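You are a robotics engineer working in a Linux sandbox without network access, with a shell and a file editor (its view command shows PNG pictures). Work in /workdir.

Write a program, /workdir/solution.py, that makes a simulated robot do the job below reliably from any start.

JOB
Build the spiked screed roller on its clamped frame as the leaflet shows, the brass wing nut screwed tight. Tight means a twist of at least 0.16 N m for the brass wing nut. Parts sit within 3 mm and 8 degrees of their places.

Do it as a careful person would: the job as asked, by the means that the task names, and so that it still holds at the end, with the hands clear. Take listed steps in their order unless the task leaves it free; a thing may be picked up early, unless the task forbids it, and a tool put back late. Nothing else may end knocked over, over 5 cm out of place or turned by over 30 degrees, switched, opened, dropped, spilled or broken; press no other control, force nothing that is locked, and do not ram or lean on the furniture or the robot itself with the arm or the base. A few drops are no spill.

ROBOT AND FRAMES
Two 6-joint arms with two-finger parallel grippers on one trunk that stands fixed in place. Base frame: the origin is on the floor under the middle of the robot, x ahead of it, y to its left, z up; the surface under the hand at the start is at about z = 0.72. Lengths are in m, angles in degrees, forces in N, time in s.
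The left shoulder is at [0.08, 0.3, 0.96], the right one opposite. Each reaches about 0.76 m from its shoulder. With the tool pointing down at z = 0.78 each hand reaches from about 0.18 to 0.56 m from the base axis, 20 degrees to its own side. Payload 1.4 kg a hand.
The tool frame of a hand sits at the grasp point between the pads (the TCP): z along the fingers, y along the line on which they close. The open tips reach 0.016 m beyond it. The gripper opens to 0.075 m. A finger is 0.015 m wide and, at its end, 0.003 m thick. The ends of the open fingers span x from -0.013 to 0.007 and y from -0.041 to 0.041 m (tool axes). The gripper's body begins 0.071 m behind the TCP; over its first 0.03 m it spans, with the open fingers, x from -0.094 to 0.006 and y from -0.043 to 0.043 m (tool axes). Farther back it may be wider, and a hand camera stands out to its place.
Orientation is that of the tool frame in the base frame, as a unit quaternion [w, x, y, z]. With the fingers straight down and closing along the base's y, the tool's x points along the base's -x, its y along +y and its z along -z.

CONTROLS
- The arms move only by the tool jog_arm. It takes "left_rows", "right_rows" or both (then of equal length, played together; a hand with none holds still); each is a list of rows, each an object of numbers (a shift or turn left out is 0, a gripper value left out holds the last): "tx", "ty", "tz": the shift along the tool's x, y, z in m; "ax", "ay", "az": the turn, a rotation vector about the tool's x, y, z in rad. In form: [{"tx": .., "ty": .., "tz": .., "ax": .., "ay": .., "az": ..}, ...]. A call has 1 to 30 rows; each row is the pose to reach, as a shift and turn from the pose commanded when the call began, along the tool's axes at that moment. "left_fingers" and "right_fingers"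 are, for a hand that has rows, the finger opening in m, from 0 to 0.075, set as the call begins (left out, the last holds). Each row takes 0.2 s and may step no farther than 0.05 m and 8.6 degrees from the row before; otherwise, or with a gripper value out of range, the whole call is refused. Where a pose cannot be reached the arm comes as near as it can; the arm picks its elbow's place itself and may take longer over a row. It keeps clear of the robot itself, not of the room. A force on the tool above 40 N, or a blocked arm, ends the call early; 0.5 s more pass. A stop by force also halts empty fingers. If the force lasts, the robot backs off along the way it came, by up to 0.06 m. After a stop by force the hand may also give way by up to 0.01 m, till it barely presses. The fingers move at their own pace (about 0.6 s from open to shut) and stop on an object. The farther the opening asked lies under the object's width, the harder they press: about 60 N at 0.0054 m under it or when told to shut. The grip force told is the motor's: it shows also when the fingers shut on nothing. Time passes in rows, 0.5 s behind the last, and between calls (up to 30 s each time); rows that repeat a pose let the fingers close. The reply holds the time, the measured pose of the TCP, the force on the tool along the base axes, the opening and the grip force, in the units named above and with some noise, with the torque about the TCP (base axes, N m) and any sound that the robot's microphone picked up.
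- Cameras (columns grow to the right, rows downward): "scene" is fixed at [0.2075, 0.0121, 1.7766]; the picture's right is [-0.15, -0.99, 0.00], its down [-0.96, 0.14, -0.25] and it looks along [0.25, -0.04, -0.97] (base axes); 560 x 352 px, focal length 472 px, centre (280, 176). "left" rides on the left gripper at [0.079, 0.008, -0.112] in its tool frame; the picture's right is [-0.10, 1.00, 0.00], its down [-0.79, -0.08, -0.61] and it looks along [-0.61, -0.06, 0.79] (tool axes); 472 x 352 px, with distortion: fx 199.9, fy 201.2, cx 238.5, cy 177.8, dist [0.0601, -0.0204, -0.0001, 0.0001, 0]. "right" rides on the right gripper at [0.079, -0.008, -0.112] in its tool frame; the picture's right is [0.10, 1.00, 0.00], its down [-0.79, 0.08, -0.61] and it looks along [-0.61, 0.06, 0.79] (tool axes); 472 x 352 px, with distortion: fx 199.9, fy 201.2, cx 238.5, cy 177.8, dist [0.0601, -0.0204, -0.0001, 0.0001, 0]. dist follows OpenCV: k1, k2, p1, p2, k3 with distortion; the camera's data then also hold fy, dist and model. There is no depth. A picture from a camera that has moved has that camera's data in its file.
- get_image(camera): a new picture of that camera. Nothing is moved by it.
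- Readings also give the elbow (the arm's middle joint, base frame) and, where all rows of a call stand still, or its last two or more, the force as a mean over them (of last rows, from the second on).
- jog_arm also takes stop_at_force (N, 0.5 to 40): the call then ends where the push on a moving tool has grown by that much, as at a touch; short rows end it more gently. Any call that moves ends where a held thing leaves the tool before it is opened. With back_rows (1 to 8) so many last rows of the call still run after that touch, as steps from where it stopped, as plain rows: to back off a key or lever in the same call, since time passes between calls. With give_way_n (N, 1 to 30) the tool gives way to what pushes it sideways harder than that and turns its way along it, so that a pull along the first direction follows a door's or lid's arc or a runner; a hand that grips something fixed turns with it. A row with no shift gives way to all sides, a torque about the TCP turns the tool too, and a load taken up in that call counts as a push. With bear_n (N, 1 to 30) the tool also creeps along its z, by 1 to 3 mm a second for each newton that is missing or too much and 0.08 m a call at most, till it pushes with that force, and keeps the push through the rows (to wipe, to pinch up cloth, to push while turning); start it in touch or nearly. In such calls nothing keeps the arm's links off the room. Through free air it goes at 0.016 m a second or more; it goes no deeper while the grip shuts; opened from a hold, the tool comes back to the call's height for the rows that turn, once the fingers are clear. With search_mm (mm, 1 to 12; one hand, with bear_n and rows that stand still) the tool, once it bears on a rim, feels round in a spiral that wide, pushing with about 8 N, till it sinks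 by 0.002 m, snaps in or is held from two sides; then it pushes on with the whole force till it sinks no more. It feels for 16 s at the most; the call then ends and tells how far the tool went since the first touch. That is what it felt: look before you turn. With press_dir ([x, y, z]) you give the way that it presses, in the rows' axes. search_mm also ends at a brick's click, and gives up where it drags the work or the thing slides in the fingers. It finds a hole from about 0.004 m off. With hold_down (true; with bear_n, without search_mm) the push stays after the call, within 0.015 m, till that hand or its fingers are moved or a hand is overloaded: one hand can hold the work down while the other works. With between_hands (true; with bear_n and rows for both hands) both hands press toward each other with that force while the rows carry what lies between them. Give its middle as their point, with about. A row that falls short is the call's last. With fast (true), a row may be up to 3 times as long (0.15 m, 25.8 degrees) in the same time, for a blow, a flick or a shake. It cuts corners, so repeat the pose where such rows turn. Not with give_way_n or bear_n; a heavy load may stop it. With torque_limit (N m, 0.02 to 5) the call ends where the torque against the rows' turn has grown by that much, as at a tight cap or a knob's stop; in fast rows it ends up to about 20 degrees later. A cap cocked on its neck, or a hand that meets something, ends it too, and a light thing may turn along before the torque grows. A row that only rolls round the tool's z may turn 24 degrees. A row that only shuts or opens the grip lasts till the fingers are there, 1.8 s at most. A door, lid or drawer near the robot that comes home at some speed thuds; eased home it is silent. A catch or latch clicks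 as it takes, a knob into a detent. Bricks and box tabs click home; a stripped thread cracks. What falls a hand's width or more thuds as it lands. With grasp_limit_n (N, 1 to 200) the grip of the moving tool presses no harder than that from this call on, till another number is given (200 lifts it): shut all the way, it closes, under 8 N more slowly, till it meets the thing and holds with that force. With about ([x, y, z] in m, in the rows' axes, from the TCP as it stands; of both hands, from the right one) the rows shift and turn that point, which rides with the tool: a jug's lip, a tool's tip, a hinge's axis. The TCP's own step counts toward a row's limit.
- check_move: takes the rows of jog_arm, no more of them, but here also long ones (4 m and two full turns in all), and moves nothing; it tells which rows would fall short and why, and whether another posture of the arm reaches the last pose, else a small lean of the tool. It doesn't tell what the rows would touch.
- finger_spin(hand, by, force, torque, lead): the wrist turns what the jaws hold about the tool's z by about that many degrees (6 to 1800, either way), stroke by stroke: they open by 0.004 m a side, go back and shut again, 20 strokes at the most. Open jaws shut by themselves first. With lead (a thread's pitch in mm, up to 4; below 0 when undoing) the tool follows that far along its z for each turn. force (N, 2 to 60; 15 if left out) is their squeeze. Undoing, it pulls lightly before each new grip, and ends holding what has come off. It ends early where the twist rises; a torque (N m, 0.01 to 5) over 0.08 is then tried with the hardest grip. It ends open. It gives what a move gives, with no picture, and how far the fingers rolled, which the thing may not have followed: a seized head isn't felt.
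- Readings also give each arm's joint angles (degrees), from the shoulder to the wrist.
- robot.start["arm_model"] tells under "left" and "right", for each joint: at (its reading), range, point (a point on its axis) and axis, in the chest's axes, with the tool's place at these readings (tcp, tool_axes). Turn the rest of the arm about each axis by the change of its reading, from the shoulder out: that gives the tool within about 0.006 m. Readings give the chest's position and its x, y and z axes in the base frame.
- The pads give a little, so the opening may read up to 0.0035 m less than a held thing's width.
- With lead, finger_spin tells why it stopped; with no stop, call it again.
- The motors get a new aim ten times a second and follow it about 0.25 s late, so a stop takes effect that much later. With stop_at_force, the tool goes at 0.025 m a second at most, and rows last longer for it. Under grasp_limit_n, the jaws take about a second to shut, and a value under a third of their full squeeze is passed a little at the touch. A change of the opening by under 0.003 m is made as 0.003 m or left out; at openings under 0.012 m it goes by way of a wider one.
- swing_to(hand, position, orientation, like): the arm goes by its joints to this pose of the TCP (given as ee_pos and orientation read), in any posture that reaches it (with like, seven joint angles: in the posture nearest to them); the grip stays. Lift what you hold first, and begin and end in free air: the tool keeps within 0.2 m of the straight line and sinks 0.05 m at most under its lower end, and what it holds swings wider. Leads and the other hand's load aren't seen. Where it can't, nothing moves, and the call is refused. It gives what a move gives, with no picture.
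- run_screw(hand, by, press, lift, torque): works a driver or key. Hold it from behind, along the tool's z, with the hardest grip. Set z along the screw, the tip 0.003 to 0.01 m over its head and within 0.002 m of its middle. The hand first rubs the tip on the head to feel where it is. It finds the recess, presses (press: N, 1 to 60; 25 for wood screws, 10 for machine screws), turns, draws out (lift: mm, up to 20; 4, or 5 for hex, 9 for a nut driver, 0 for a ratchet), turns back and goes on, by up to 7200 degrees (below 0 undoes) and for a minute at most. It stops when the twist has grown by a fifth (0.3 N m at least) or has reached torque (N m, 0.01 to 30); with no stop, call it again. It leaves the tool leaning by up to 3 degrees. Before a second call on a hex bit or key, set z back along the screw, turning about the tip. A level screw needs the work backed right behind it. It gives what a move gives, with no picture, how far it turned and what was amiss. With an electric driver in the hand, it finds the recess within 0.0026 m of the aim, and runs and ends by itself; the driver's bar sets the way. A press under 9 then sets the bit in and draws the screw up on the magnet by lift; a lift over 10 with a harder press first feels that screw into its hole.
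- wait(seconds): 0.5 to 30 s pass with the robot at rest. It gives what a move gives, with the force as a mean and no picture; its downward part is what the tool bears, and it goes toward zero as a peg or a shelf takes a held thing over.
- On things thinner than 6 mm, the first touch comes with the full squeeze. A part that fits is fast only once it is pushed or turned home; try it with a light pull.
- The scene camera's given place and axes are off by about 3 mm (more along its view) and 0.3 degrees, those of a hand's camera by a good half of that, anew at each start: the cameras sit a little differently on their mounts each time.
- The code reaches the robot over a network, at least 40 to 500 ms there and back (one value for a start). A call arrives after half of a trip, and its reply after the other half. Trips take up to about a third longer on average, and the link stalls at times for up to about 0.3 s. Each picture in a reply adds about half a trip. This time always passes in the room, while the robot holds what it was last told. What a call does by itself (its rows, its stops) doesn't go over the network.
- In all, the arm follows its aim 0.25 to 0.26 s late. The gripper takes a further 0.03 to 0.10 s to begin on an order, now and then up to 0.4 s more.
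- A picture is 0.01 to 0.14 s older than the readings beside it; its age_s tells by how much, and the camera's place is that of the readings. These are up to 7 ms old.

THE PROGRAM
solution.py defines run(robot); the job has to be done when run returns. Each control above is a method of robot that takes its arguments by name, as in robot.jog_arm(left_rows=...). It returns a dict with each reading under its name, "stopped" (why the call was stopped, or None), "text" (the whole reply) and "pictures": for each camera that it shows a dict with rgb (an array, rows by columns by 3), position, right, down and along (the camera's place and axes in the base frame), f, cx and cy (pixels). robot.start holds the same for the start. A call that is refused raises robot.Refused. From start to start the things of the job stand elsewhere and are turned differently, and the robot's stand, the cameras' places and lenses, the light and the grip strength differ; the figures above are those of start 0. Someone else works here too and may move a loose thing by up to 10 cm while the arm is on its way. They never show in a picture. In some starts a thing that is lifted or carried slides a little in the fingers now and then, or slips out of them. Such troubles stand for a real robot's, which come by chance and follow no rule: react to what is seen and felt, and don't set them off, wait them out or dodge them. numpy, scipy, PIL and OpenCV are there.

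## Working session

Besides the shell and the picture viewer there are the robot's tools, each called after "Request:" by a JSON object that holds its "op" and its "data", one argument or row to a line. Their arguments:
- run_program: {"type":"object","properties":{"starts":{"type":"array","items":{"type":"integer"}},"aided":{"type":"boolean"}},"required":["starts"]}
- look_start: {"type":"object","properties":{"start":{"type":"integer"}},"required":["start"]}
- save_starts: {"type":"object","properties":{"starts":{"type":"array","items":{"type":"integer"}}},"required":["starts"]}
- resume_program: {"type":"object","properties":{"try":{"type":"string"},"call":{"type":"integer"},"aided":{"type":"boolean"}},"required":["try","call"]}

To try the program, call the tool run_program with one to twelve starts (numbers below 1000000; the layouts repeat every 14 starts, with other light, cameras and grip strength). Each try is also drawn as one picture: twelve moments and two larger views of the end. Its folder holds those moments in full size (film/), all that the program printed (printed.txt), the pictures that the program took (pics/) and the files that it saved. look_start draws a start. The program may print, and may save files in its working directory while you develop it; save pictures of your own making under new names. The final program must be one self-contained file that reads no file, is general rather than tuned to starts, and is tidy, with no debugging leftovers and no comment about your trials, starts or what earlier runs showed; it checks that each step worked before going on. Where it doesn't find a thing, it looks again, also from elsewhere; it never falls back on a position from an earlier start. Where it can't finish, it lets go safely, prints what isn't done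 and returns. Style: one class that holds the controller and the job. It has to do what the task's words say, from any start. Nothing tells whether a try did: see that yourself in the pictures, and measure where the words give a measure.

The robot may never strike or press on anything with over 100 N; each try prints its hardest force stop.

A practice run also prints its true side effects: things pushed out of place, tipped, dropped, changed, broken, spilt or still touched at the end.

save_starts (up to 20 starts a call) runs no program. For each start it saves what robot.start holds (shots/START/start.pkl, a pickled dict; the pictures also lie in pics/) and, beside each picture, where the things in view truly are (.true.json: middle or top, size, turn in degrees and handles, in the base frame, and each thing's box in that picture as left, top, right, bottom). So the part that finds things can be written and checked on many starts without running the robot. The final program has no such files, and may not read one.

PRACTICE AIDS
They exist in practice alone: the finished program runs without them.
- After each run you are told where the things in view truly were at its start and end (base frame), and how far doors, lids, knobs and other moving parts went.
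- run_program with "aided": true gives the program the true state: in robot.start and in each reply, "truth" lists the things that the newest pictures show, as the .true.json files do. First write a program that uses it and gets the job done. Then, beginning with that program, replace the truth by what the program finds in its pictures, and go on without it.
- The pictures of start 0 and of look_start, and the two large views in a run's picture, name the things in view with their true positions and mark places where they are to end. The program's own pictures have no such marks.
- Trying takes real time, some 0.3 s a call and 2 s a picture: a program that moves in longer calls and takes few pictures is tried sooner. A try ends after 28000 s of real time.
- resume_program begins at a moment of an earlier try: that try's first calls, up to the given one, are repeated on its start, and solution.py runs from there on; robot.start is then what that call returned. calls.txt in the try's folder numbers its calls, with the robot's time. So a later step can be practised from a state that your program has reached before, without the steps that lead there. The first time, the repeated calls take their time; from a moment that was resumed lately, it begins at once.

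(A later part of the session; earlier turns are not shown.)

```bash
cd /workdir; cut -c1-170 runs/024_start1/printed.txt | head -42
```

```text
[91 108s] checkpoint 0 cpu 40
frame [412.8 -97.8 720. ] [('ri', np.float64(0.28)), ('ri', np.float64(0.27)), ('ri', np.float64(0.24)), ('ri', np.float64(0.24)), ('ri', np.float64(0.22)), ('ri', np.flo
[94 144s] approach disc right fit yaw -60 tilt 45 cost 3.3 [ 344.8 -377.3  720. ]
[95 144s] locate score 0.77 moved [ 5.7 -1.3  0. ] vs truth [6.8 5.9 0. ] tilt 0/0
[97 147s] approach disc right fit yaw -70 tilt 45 cost 2.7 [ 346.5 -382.9  720. ]
[102 155s] picked width 0.0381 lead [0. 0. 0.]
[108 164s] held ['0.64', '0.75'] change [ 3.6  0.7 -3. ] [ 0. 13.  0.] vs truth [12.6 -0.  -5.1] tilt 13/0
[108 164s] axle 0.34 at 0.6, miss -0.4
[113 170s] held ['0.67', '0.68'] change [0.7 0.  0. ] [-0.  0. -0.] vs truth [13.2 -1.9 -3.4] tilt 0/13
[113 170s] axle 0.38 at 0.2, miss 1.8
[115 173s] held ['0.66', '0.67'] change [ 0.5  0.1 -0. ] [-0.   0.1  0. ] vs truth [13.5 -1.1 -3.2] tilt 0/13
[115 173s] axle 0.43 at 1.1, miss 0.4
[117 182s] sweep disc right [ 6.2  1.2 -5. ] yaw 51 off 21 tilt 58
[118 184s] press [ 5.9 -0.3 -6.3]
[122 192s] lowered to 0.9251 of 0.7889 in 4 calls
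  HEARD 123 thud
[125 196s] NOT SEATED disc [('0.00', array([0., 0., 0.]))] [('disc', 0.768)]
Setback: the disc does not show in its place
  REFUSED 130 swing_to it found no way there; nothing moved
[171 253s] searched [('ring', [297.0, 177.0], '0.22'), ('ring', [291.0, 63.0], '0.22'), ('ring', [408.0, 155.0], '0.21'), ('ring', [482.0, 59.0], '0.19'), ('ring', [373.0
[174 272s] approach disc right fit yaw -30 tilt 45 cost 3.6 [ 425.4 -285.   720. ]
[175 272s] locate score 0.53 moved [ 2.8 -0.2  0. ] vs truth [6.5 4.2 0. ] tilt 0/0
[177 276s] approach disc right fit yaw -30 tilt 45 cost 2.6 [ 427.8 -286.6  720. ]
[182 284s] picked width 0.0384 lead [ 0.7 -0.5  0.5]
[187 291s] held ['0.63', '0.76'] change [ 3.9  0.2 -2.8] [ 0.  13.2  0. ] vs truth [11.5 -0.4 -5.2] tilt 13/0
[187 291s] axle 0.33 at 0.5, miss 0.3
[193 298s] held ['0.65', '0.66'] change [ 0.4  0.6 -0.5] [0.  0.1 0. ] vs truth [12.8 -2.1 -3.8] tilt 0/13
[193 298s] axle 0.42 at 0.6, miss 1.3
[195 301s] held ['0.66', '0.67'] change [0.2 0.6 0.4] [-0. -0. -0.] vs truth [12.5 -0.5 -3. ] tilt 1/13
[195 301s] axle 0.42 at 0.9, miss 0.0
[197 310s] sweep disc right [ 5.2  1.9 -5.3] yaw 50 off 20 tilt 58
[198 311s] press [ 5.5  0.6 -6.5]
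[202 320s] lowered to 0.9240 of 0.7894 in 4 calls
[205 323s] NOT SEATED disc [('0.00', array([0., 0., 0.]))] [('disc', 0.768), ('disc', 0.78)]
Setback: the disc does not show in its place
[253 384s] searched [('ring', [290.0, 63.0], '0.26'), ('ring', [372.0, -31.0], '0.25'), ('ring', [408.0, 156.0], '0.22'), ('ring', [297.0, 178.0], '0.22'), ('ring', [482.
Setback: no disc is in sight
  REFUSED 255 swing_to it found no way there; nothing moved
[296 446s] searched [('ring', [297.0, 177.0], '0.22'), ('ring', [291.0, 63.0], '0.21'), ('ring', [409.0, 156.0], '0.21'), ('ring', [482.0, 59.0], '0.19'), ('ring', [373.0
Setback: no disc is in sight
[341 512s] searched [('ring', [290.0, 64.0], '0.25'), ('ring', [372.0, -31.0], '0.25'), ('ring', [408.0, 156.0], '0.22'), ('ring', [297.0, 177.0], '0.22'), ('ring', [482.
Setback: no disc is in sight
```

```bash
cd /workdir; grep -v "approach\|checkpoint\|CHECK" runs/024_start3/printed.txt | cut -c1-150 | head -50
```

```text
frame [405.9 -97.  720. ] [('ri', np.float64(0.23)), ('ri', np.float64(0.23)), ('ri', np.float64(0.22)), ('ri', np.float64(0.21)), ('ri', np.float64(0
[95 140s] locate score 0.73 moved [1.9 0.2 0. ] vs truth [0.7 3.7 0. ] tilt 0/0
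[103 152s] picked width 0.0386 lead [ 0.2  0.7 -0.8]
[108 159s] held ['0.73', '0.73'] change [ 0.2  0.4 -0.4] [-0.   0.2 -0. ] vs truth [ 0.1  3.2 -0.8] tilt 0/0
[108 159s] axle 0.40 at 0.0, miss 1.0
[110 162s] held ['0.74', '0.74'] change [0.7 0.5 0.2] [ 0.  -0.1 -0. ] vs truth [ 1.4  4.1 -0.3] tilt 0/0
[110 162s] axle 0.38 at 0.0, miss -0.5
[112 165s] held ['0.74', '0.74'] change [ 0.5  0.1 -0.2] [ 0.  -0.1 -0. ] vs truth [ 1.9  4.1 -0.5] tilt 0/0
[112 165s] axle 0.36 at 0.0, miss -0.5
[114 167s] held ['0.74', '0.74'] change [0.4 0.  0. ] [-0.  -0.1  0. ] vs truth [ 1.9  3.4 -0.5] tilt 0/0
[114 167s] axle 0.37 at -0.2, miss -0.8
[116 170s] held ['0.74', '0.74'] change [ 0.3  0.  -0.4] [ 0.  -0.1 -0. ] vs truth [ 2.3  4.5 -0.7] tilt 0/0
[116 170s] axle 0.40 at 0.2, miss 0.7
[118 173s] held ['0.74', '0.74'] change [0.3 0.1 0. ] [-0. -0.  0.] vs truth [ 2.2  4.8 -0.9] tilt 0/0
[118 173s] axle 0.38 at 0.3, miss -0.4
[120 182s] sweep disc right [ 3.5  0.3 -7.9] yaw 30 off -1 tilt 45
[121 184s] press [  3.7  -0.3 -10.7]
[125 192s] lowered to 0.9267 of 0.8322 in 4 calls
[128 196s] SEATED disc [('0.33', array([ 0.7, -1. , -0.8]))] [('disc', 0.768)]
[132 200s] locate score 0.56 moved [ 0.  -1.3  0. ] vs truth [-0.8  2.1  0. ] tilt 0/0 dyaw 1
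[141 213s] picked width 0.0209 lead [-0.9 -0.2 -0.5]
[146 219s] held ['0.66', '0.69'] change [6.6 1.9 0.3] [-0.  -4.6 -0. ] vs truth [ 0.6  4.8 -0.6] tilt 4/0 dyaw 12
[146 219s] axle 0.51 at 0.1, miss 0.1
[150 223s] held ['0.65', '0.66'] change [ 1.4 -0.1  0. ] [-0. -1. -0.] vs truth [ 0.6  4.8 -0.2] tilt 1/5 dyaw 12
[150 223s] axle 0.54 at -0.0, miss 1.9
[152 226s] held ['0.67', '0.67'] change [ 1.1  0.4 -0.1] [-0.  -0.7 -0. ] vs truth [ 1.   5.1 -0.3] tilt 1/5 dyaw 12
[152 226s] axle 0.55 at 0.2, miss -0.5
[154 235s] sweep core right [ -6.4   0.1 -11.6] yaw 30 off -0 tilt 40
[155 237s] press [ -7.5  -1.4 -20.7]
[163 250s] lowered to 0.7735 of 0.7740 in 8 calls
[166 254s] SEATED core [('0.14', array([-2. ,  3. ,  4.5]))] [('disc', 0.768)]
[170 271s] locate score 0.48 moved [1.2 2.2 0. ] vs truth [1.9 3.8 0. ] tilt 0/0 dyaw -0
[178 285s] picked width 0.0567 lead [ 0.9  1.  -0.8]
[183 291s] held ['0.57', '0.46'] change [ 0.9 -0.1 -0.3] [-0.   0.1 -0.3] vs truth [ 0.   2.4 -1. ] tilt 0/0 dyaw -0
[183 291s] axle 0.38 at 0.1, miss 1.3
[185 294s] held ['0.57', '0.46'] change [ 0.8 -0.1 -0.2] [ 0.  -0.1  0.1] vs truth [ 0.9  2.7 -1.3] tilt 0/0 dyaw -0
[185 294s] axle 0.37 at -0.2, miss -0.5
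[187 297s] held ['0.58', '0.46'] change [0.6 0.1 0.2] [-0.  -0.  -0.1] vs truth [ 1.7  2.8 -1.2] tilt 0/0 dyaw -0
[187 297s] axle 0.40 at -0.1, miss 0.3
[189 307s] sweep ring right [ 5.4 -0.6 -6.9] yaw 28 off -2 tilt 45
[190 309s] press [  3.9  -1.4 -11.8]
[195 316s] lowered to 0.8332 of 0.8320 in 5 calls
[198 319s] NOT SEATED ring [] [('ring', 0.782), ('disc', 0.768)]
Setback: the ring does not show in its place
  REFUSED 203 swing_to it found no way there; nothing moved
[241 371s] searched [('ring', [380.0, 116.0], '0.20'), ('ring', [281.0, 163.0], '0.19'), ('ring', [458.0, -19.0], '0.18'), ('ring', [591.0, 69.0], '0.
[245 399s] locate score 0.50 moved [2.8 1.2 0. ] vs truth [0.2 1.6 0. ] tilt 0/0 dyaw -0
[252 411s] picked width 0.0567 lead [0. 0. 0.]
[257 417s] held ['0.39', '0.41'] change [0.7 0.4 0.5] [0.  0.8 0. ] vs truth [-0.6  0.8 -1.3] tilt 1/1 dyaw -0
[257 417s] axle 0.50 at 0.6, miss 3.9
```

```bash
cd /workdir; grep -n "nut" runs/024_start2/printed.txt | head -3; awk '/SEATED disc/{n++} n>=2' runs/024_start2/printed.txt | grep -v "approach\|checkpoint" | cut -c1-130 | head -48
```

```text
243:[613 984s] approach nut left raise yaw -180 tilt -25 cost 3.7 [ 368.8 -147.2  728. ]
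245:[616 987s] approach nut left raise yaw -179 tilt -25 cost 2.1 [ 365.7 -148.9  728. ]
248:[634 1016s] set down nut [344.  -78.1 720. ] upright
[569 917s] SEATED disc [('0.37', array([ 0.4,  0.5, -0.1]))] [('ring', 0.877), ('disc', 0.908), ('disc', 0.768)]
[573 923s] locate score 0.68 moved [-0.8 -2.3  0. ] vs truth [ 0.9 -1.4  0. ] tilt 0/0
[581 933s] picked width 0.0168 lead [ 0.3  0.6 -2.7]
[586 939s] held ['0.58', '0.60'] change [ 0.3  0.6 -0.8] [0.  1.6 0. ] vs truth [ 1.6  1.2 -0.3] tilt 2/1
[586 939s] axle 0.44 at 0.9, miss 0.9
[588 942s] held ['0.59', '0.63'] change [-0.1  0.1 -0.9] [0.  3.5 0. ] vs truth [ 1.4  1.6 -1.2] tilt 6/1
[588 942s] axle 0.40 at 1.1, miss 0.0
[594 948s] held ['0.68', '0.73'] change [0.6 0.2 0.2] [ 0.   0.7 -0. ] vs truth [ 2.3  1.2 -1.4] tilt 1/5
[594 948s] axle 0.54 at 0.3, miss 0.7
[596 950s] held ['0.71', '0.73'] change [ 0.4  0.  -0.3] [ 0.   0.2 -0. ] vs truth [ 2.9  1.2 -2.3] tilt 1/5
[596 950s] axle 0.52 at 0.7, miss 0.6
[598 952s] held ['0.71', '0.44'] change [0.5 0.1 0.2] [-0.  0. -0.] vs truth [ 2.9  1.  -2.1] tilt 1/5
[598 952s] axle 0.58 at 0.2, miss -1.1
[600 955s] held ['0.69', '0.67'] change [ 0.1 -0.3 -0.6] [-0.   0.1 -0. ] vs truth [ 3.9  1.1 -1.6] tilt 1/5
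[600 955s] axle 0.52 at -0.1, miss 1.2
[602 963s] sweep collar left [ 2.7 -0.2 -7.8] yaw -33 off -1 tilt 40
[603 965s] press [  2.6  -0.6 -11. ]
[607 972s] lowered to 0.9139 of 0.9140 in 4 calls
[610 976s] SEATED collar [('0.39', array([-0.1, -0.2, -6.4]))] [('disc', 0.908), ('disc', 0.768), ('llar', 0.919)]
[614 984s] locate score 0.30 moved [3.1 1.6 0. ] vs truth [0.8 1.  0. ] tilt 90/90 dyaw 1
[623 996s] picked width 0.0386 lead [-0.3  0.8 -3.1]
[624 996s] held ['0.33', '0.34'] change [-0.3  0.2  0.3] [ 0.2 -0.1  0. ] vs truth [0.6 1.6 0.4] tilt 89/90 dyaw 2
[634 1016s] set down nut [344.  -78.1 720. ] upright
[638 1022s] locate score 0.44 moved [0.2 2.7 0. ] vs truth [ 0.5 -0.9  0.5] tilt 0/0 dyaw 0
[649 1035s] picked width 0.0148 lead [ 0.3  1.1 -2.7]
[654 1041s] held ['0.58', '0.59'] change [1.  1.1 0.3] [0.  1.3 0.6] vs truth [ 3.2 -1.  -1. ] tilt 1/0 dyaw 1
[654 1041s] axle 0.30 at -0.1, miss -0.7
[656 1044s] held ['0.55', '0.60'] change [ 0.5 -0.1 -0.2] [0.  0.8 0.1] vs truth [ 3.3 -0.5 -1.4] tilt 2/0 dyaw 1
[656 1044s] axle 0.28 at -0.6, miss -0.3
[661 1048s] held ['0.57', '0.61'] change [ 0.5 -0.2 -0.4] [0.  0.3 0. ] vs truth [ 3.3 -1.  -1.7] tilt 1/2 dyaw 1
[661 1048s] axle 0.29 at 0.2, miss 1.9
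[663 1051s] held ['0.60', '0.61'] change [ 0.5 -0.2 -0.3] [-0.  -0.1 -0.5] vs truth [ 4.3 -0.8 -2.1] tilt 1/2 dyaw 0
[663 1051s] axle 0.29 at 0.0, miss 0.2
[665 1059s] sweep nut left [ 3.3 -0.1 -2.9] yaw 26 off 58 tilt 32
[668 1067s] screw_on True [ 1.1 -3.7 -4.2]
[671 1070s] SEATED nut [('0.51', array([-1.2, -0.1,  3.2]))] [('disc', 0.768), ('llar', 0.919), (' nut', 0.943)]
[672 1072s]   grip 0.056: before Mz 0.02 yaw -84 w 0.0293, after Mz 0.03 w 0.0563
[673 1073s]   grip 0.056: before Mz 0.03 yaw -84 w 0.0563, after Mz 0.00 w 0.0563
[674 1075s]   grip 0.056: before Mz 0.00 yaw -84 w 0.0563, after Mz 0.03 w 0.0563
[675 1076s]   grip 0.056: before Mz 0.03 yaw -84 w 0.0563, after Mz 0.00 w 0.0563
[678 1082s]   grip 0.056: before Mz -0.01 yaw -60 w 0.0708, after Mz 0.01 w 0.0557
[679 1084s]   grip 0.056: before Mz 0.01 yaw -60 w 0.0557, after Mz 0.02 w 0.0557
[683 1097s]   grip 0.000: before Mz -0.02 yaw -254 w 0.0557, after Mz -0.03 w 0.0000
[685 1104s]   grip 0.056: before Mz 0.01 yaw -24 w 0.0000, after Mz 0.03 w 0.0557
[689 1114s]   grip 0.000: before Mz 0.05 yaw -249 w 0.0557, after Mz 0.02 w 0.0000
[691 1121s]   grip 0.056: before Mz 0.05 yaw -24 w 0.0000, after Mz -0.03 w 0.0554
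[695 1128s]   grip 0.000: before Mz -0.10 yaw 4 w 0.0554, after Mz -0.03 w 0.0000
[697 1132s]   grip 0.056: before Mz 0.04 yaw -24 w 0.0000, after Mz -0.01 w 0.0565
```

```bash
cd /workdir; awk '/SEATED disc/{n++} n>=2' runs/024_start0/printed.txt | grep -v "checkpoint" | cut -c1-130 | head -42; grep -h "sweep\|lowered" runs/024_start[02]/printed.txt | cut -d']' -f2- | cut -c1-62 | paste - - | head -28
```

```text
[545 808s] NOT SEATED disc [('0.05', array([ 0. ,  0. , -0.2]))] [('ring', 0.893), ('ring', 0.877), ('disc', 0.768)]
Setback: the disc does not show in its place
[593 856s] searched [('disc', [428.0, 40.0], '0.36'), ('nut', [427.0, -369.0], '0.07'), ('collar', [421.0, -310.0], '0.20')]
[596 869s] approach disc right fit yaw -30 tilt 45 cost 1.6 [428.   40.5 720. ]
[597 869s] locate score 0.54 moved [-0.2  1.9  0. ] vs truth [-1.6 -1.8  0. ] tilt 0/0
[599 871s] approach disc right fit yaw -30 tilt 45 cost 0.2 [428.7  42.2 720. ]
[608 881s] picked width 0.0387 lead [ 0.   0.5 -3.2]
[614 889s] held ['0.69', '0.78'] change [ 0.6  0.7 -0.2] [-0.   0.4 -0. ] vs truth [-1.7  0.8 -0.7] tilt 0/1
[614 889s] axle 0.44 at -0.0, miss -0.2
[616 898s] sweep disc right [ 2.2  0.9 -7.9] yaw 31 off -2 tilt 45
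[617 899s] press [  2.2  -0.1 -10.3]
[621 907s] lowered to 0.9256 of 0.9020 in 4 calls
[624 910s] SEATED disc [('0.43', array([-0.1,  0.1, -0.2]))] [('ring', 0.877), ('disc', 0.768), ('disc', 0.908)]
[627 915s] approach collar right fit yaw 0 tilt 45 cost 0.8 [ 421.5 -309.9  720. ]
[628 915s] locate score 0.60 moved [ 2.5 -0.6  0. ] vs truth [-0.1 -2.6  0. ] tilt 0/0
[630 917s] approach collar right fit yaw 0 tilt 45 cost 0.2 [ 423.9 -310.6  720. ]
[638 926s] picked width 0.0166 lead [ 1.   0.2 -0.9]
[643 933s] held ['0.66', '0.79'] change [ 4.3  0.6 -2.6] [-0.  12.2 -0. ] vs truth [ 3.4  1.1 -3.8] tilt 13/0
[643 933s] axle 0.65 at 0.4, miss -0.7
[648 937s] held ['0.78', '0.78'] change [ 0.3  0.4 -0.3] [ 0.   0.5 -0. ] vs truth [ 4.8  1.4 -2.5] tilt 1/12
[648 937s] axle 0.66 at 0.4, miss 0.2
[650 945s] sweep collar right [ -4.2   3.2 -13.6] yaw 28 off -4 tilt 57
[651 948s] press [ -4.6   4.4 -13.5]
[654 952s] lowered to 0.9128 of 0.9140 in 3 calls
[657 955s] SEATED collar [('0.40', array([-1.8,  3.2, -2.5]))] [('ring', 0.877), ('disc', 0.768), ('disc', 0.908)]
[660 961s] approach nut right shift yaw 80 tilt 0 cost 13.1 [ 427.  -369.3  728. ]
[661 961s] locate score 0.60 moved [-2.2  1.3  0. ] vs truth [-3.5  3.8  0. ] tilt 90/90 dyaw -2
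[663 963s] approach nut right shift yaw 84 tilt 0 cost 12.2 [ 425.4 -371.2  728. ]
[672 978s] picked width 0.0118 lead [-0.4 -0.1 -1.8]
[678 990s] set down nut [ 370. -207.  728.] lying
  CHECK 680 right hand would fall short: row 24, 25, 26, 27, 28, 29, 30 (row 24: joint 6 at its end (1 is at the shoulder); short 
  CHECK 681 right hand would fall short: row 24, 25, 26, 27, 28, 29, 30 (row 24: joint 6 at its end (1 is at the shoulder); short 
  CHECK 682 right hand would fall short: row 24, 25, 26, 27, 28, 29, 30 (row 24: joint 6 at its end (1 is at the shoulder); short 
  CHECK 683 right hand would fall short: row 24, 25, 26, 27, 28, 29, 30 (row 24: joint 6 at its end (1 is at the shoulder); short 
  CHECK 684 right hand would fall short: row 24, 25, 26, 27, 28, 29, 30 (row 24: joint 6 at its end (1 is at the shoulder); short 
  CHECK 685 right hand would fall short: row 24, 25, 26, 27, 28, 29, 30 (row 24: joint 6 at its end (1 is at the shoulder); short 
  CHECK 686 right hand would fall short: row 24, 25, 26, 27, 28, 29, 30 (row 24: joint 6 at its end (1 is at the shoulder); short 
  CHECK 687 right hand would fall short: row 24, 25, 26, 27, 28, 29, 30 (row 24: joint 6 at its end (1 is at the shoulder); short 
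[689 995s] approach nut right shift yaw -82 tilt -10 cost 12.2 [ 370. -207.  728.]
[690 995s] locate score 0.48 moved [-9.2  2.6  0. ] vs truth [ 2.  -1.5  0. ] tilt 90/90 dyaw -2
  CHECK 694 left hand would fall short: row 23 (row 23: the arm can't take that pose from this posture; short by 0.009 m and 263.0
  CHECK 695 left hand would fall short: row 8, 9, 10, 11, 12, 13, 14, 15, 16, 17, 18, 19, 20, 21, 22 (row 8: the arm would meet th
 sweep disc right [ 2.   0.  -8.1] yaw 30 off -2 tilt 45	 lowered to 0.9268 of 0.8330 in 4 calls
 sweep core right [ 4.6  1.3 -6.9] yaw 30 off -2 tilt 43	 lowered to 0.7735 of 0.7740 in 13 calls
 sweep ring right [ 2.9 -0.7 -4.8] yaw 26 off -6 tilt 45	 lowered to 0.8286 of 0.8321 in 4 calls
 sweep ring right [ 3.6  0.2 -3.9] yaw 36 off 3 tilt 45	 lowered to 0.8342 of 0.8319 in 8 calls
 sweep ring right [ 2.4  0.7 -3.4] yaw 31 off -1 tilt 45	 lowered to 0.8354 of 0.8312 in 9 calls
 sweep ring right [ 1.8 -0.6 -3.9] yaw 29 off -3 tilt 45	 sweep ring right [ 3.6  0.8 -2.4] yaw 30 off -2 tilt 46
 sweep ring right [ 5.6  0.1 -3.9] yaw 30 off -2 tilt 46	 lowered to 0.8279 of 0.8269 in 8 calls
 sweep ring right [ 0.6 -0.3 -9.3] yaw 26 off -6 tilt 45	 lowered to 0.8404 of 0.8380 in 6 calls
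 sweep ring left [ 2.9 -0.3 -6.3] yaw -37 off 5 tilt 30	 lowered to 0.8561 of 0.8540 in 3 calls
 sweep ring left [ 3.8 -0.2 -4.8] yaw -41 off 1 tilt 31	 lowered to 0.8780 of 0.8700 in 5 calls
 sweep ring left [-1.  -0.9 -9.5] yaw -72 off -31 tilt 45	 lowered to 0.8867 of 0.8860 in 1 calls
 sweep disc left [ 5.   0.9 -3.6] yaw -42 off -0 tilt 57	 lowered to 0.9293 of 0.9020 in 4 calls
 sweep disc right [ 2.2  0.9 -7.9] yaw 31 off -2 tilt 45	 lowered to 0.9256 of 0.9020 in 4 calls
 sweep collar right [ -4.2   3.2 -13.6] yaw 28 off -4 tilt 57	 lowered to 0.9128 of 0.9140 in 3 calls
 sweep nut right [ 5.4  1.7 -4.5] yaw 89 off 56 tilt 35	 sweep nut right [ 6.6  1.2 -2.9] yaw 88 off 56 tilt 36
 sweep nut right [ 5.8  1.3 -2.8] yaw 88 off 56 tilt 37	 sweep nut right [ 5.6  0.6 -4.6] yaw 88 off 55 tilt 32
 sweep nut right [ 6.   0.5 -4.2] yaw 88 off 55 tilt 32	 sweep nut right [ 6.7  4.  -4.5] yaw 87 off 54 tilt 31
 sweep nut right [ 6.3 -1.1 -2.8] yaw 87 off 55 tilt 31	 sweep disc right [ 2.8  0.6 -8.1] yaw 39 off -2 tilt 40
 lowered to 0.8391 of 0.8404 in 7 calls	 sweep core right [ 5.8  0.3 -4.3] yaw 40 off -1 tilt 44
 lowered to 0.7727 of 0.7740 in 13 calls	 sweep ring right [ 1.   1.1 -5. ] yaw 50 off 9 tilt 45
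 sweep ring right [ 3.2  1.6 -4.7] yaw 50 off 9 tilt 46	 lowered to 0.8333 of 0.8282 in 9 calls
 sweep ring right [ 3.7  0.8 -2.6] yaw 33 off -8 tilt 47	 sweep ring right [ 4.3  0.7 -4.1] yaw 33 off -8 tilt 48
 lowered to 0.8293 of 0.8247 in 9 calls	 sweep ring right [ 2.4  0.9 -8.1] yaw 50 off 9 tilt 45
 lowered to 0.8301 of 0.8306 in 5 calls	 sweep ring right [ 5.2  0.6 -3.2] yaw 39 off -2 tilt 47
 sweep ring right [ 6.1  1.5 -2.8] yaw 39 off -3 tilt 48	 sweep ring right [ 5.8  0.3 -3.1] yaw 38 off -3 tilt 48
 lowered to 0.8255 of 0.8228 in 9 calls	 sweep ring right [ 1.9  1.4 -3.8] yaw 61 off 19 tilt 45
 sweep ring right [ 3.9  2.3 -2. ] yaw 62 off 21 tilt 46	 sweep ring right [ 3.6  1.6 -3.3] yaw 62 off 21 tilt 46
 sweep ring right [ 5.6  1.8 -1.8] yaw 68 off 27 tilt 46	 sweep ring right [ 4.8  1.2 -3.3] yaw 57 off 16 tilt 46
```

```bash
cd /workdir && wc -l src/*.py dev/*.py
```

```text
   218 src/a_base.py
   204 src/b_shapes.py
   219 src/b_spots.py
   150 src/b_ways.py
   240 src/c_control.py
   167 src/d_plan.py
   308 src/e_job.py
    25 dev/cal0.py
    60 dev/cal1.py
    50 dev/cal2.py
    21 dev/cal3.py
    22 dev/cam.py
    30 dev/data.py
    51 dev/design.py
    72 dev/dl.py
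    91 dev/hook.py
    49 dev/kin.py
    14 dev/mont.py
    38 dev/phys.py
    37 dev/ringfit.py
    51 dev/sil.py
    10 dev/t_cal.py
    19 dev/t_cue.py
    12 dev/t_find.py
    10 dev/t_hard.py
    11 dev/t_nut.py
    10 dev/t_nut2.py
    32 dev/t_plan.py
    17 dev/t_range.py
     8 dev/t_stock.py
     7 dev/tail1.py
    38 dev/tail2.py
    13 dev/v_log.py
  2304 total
```

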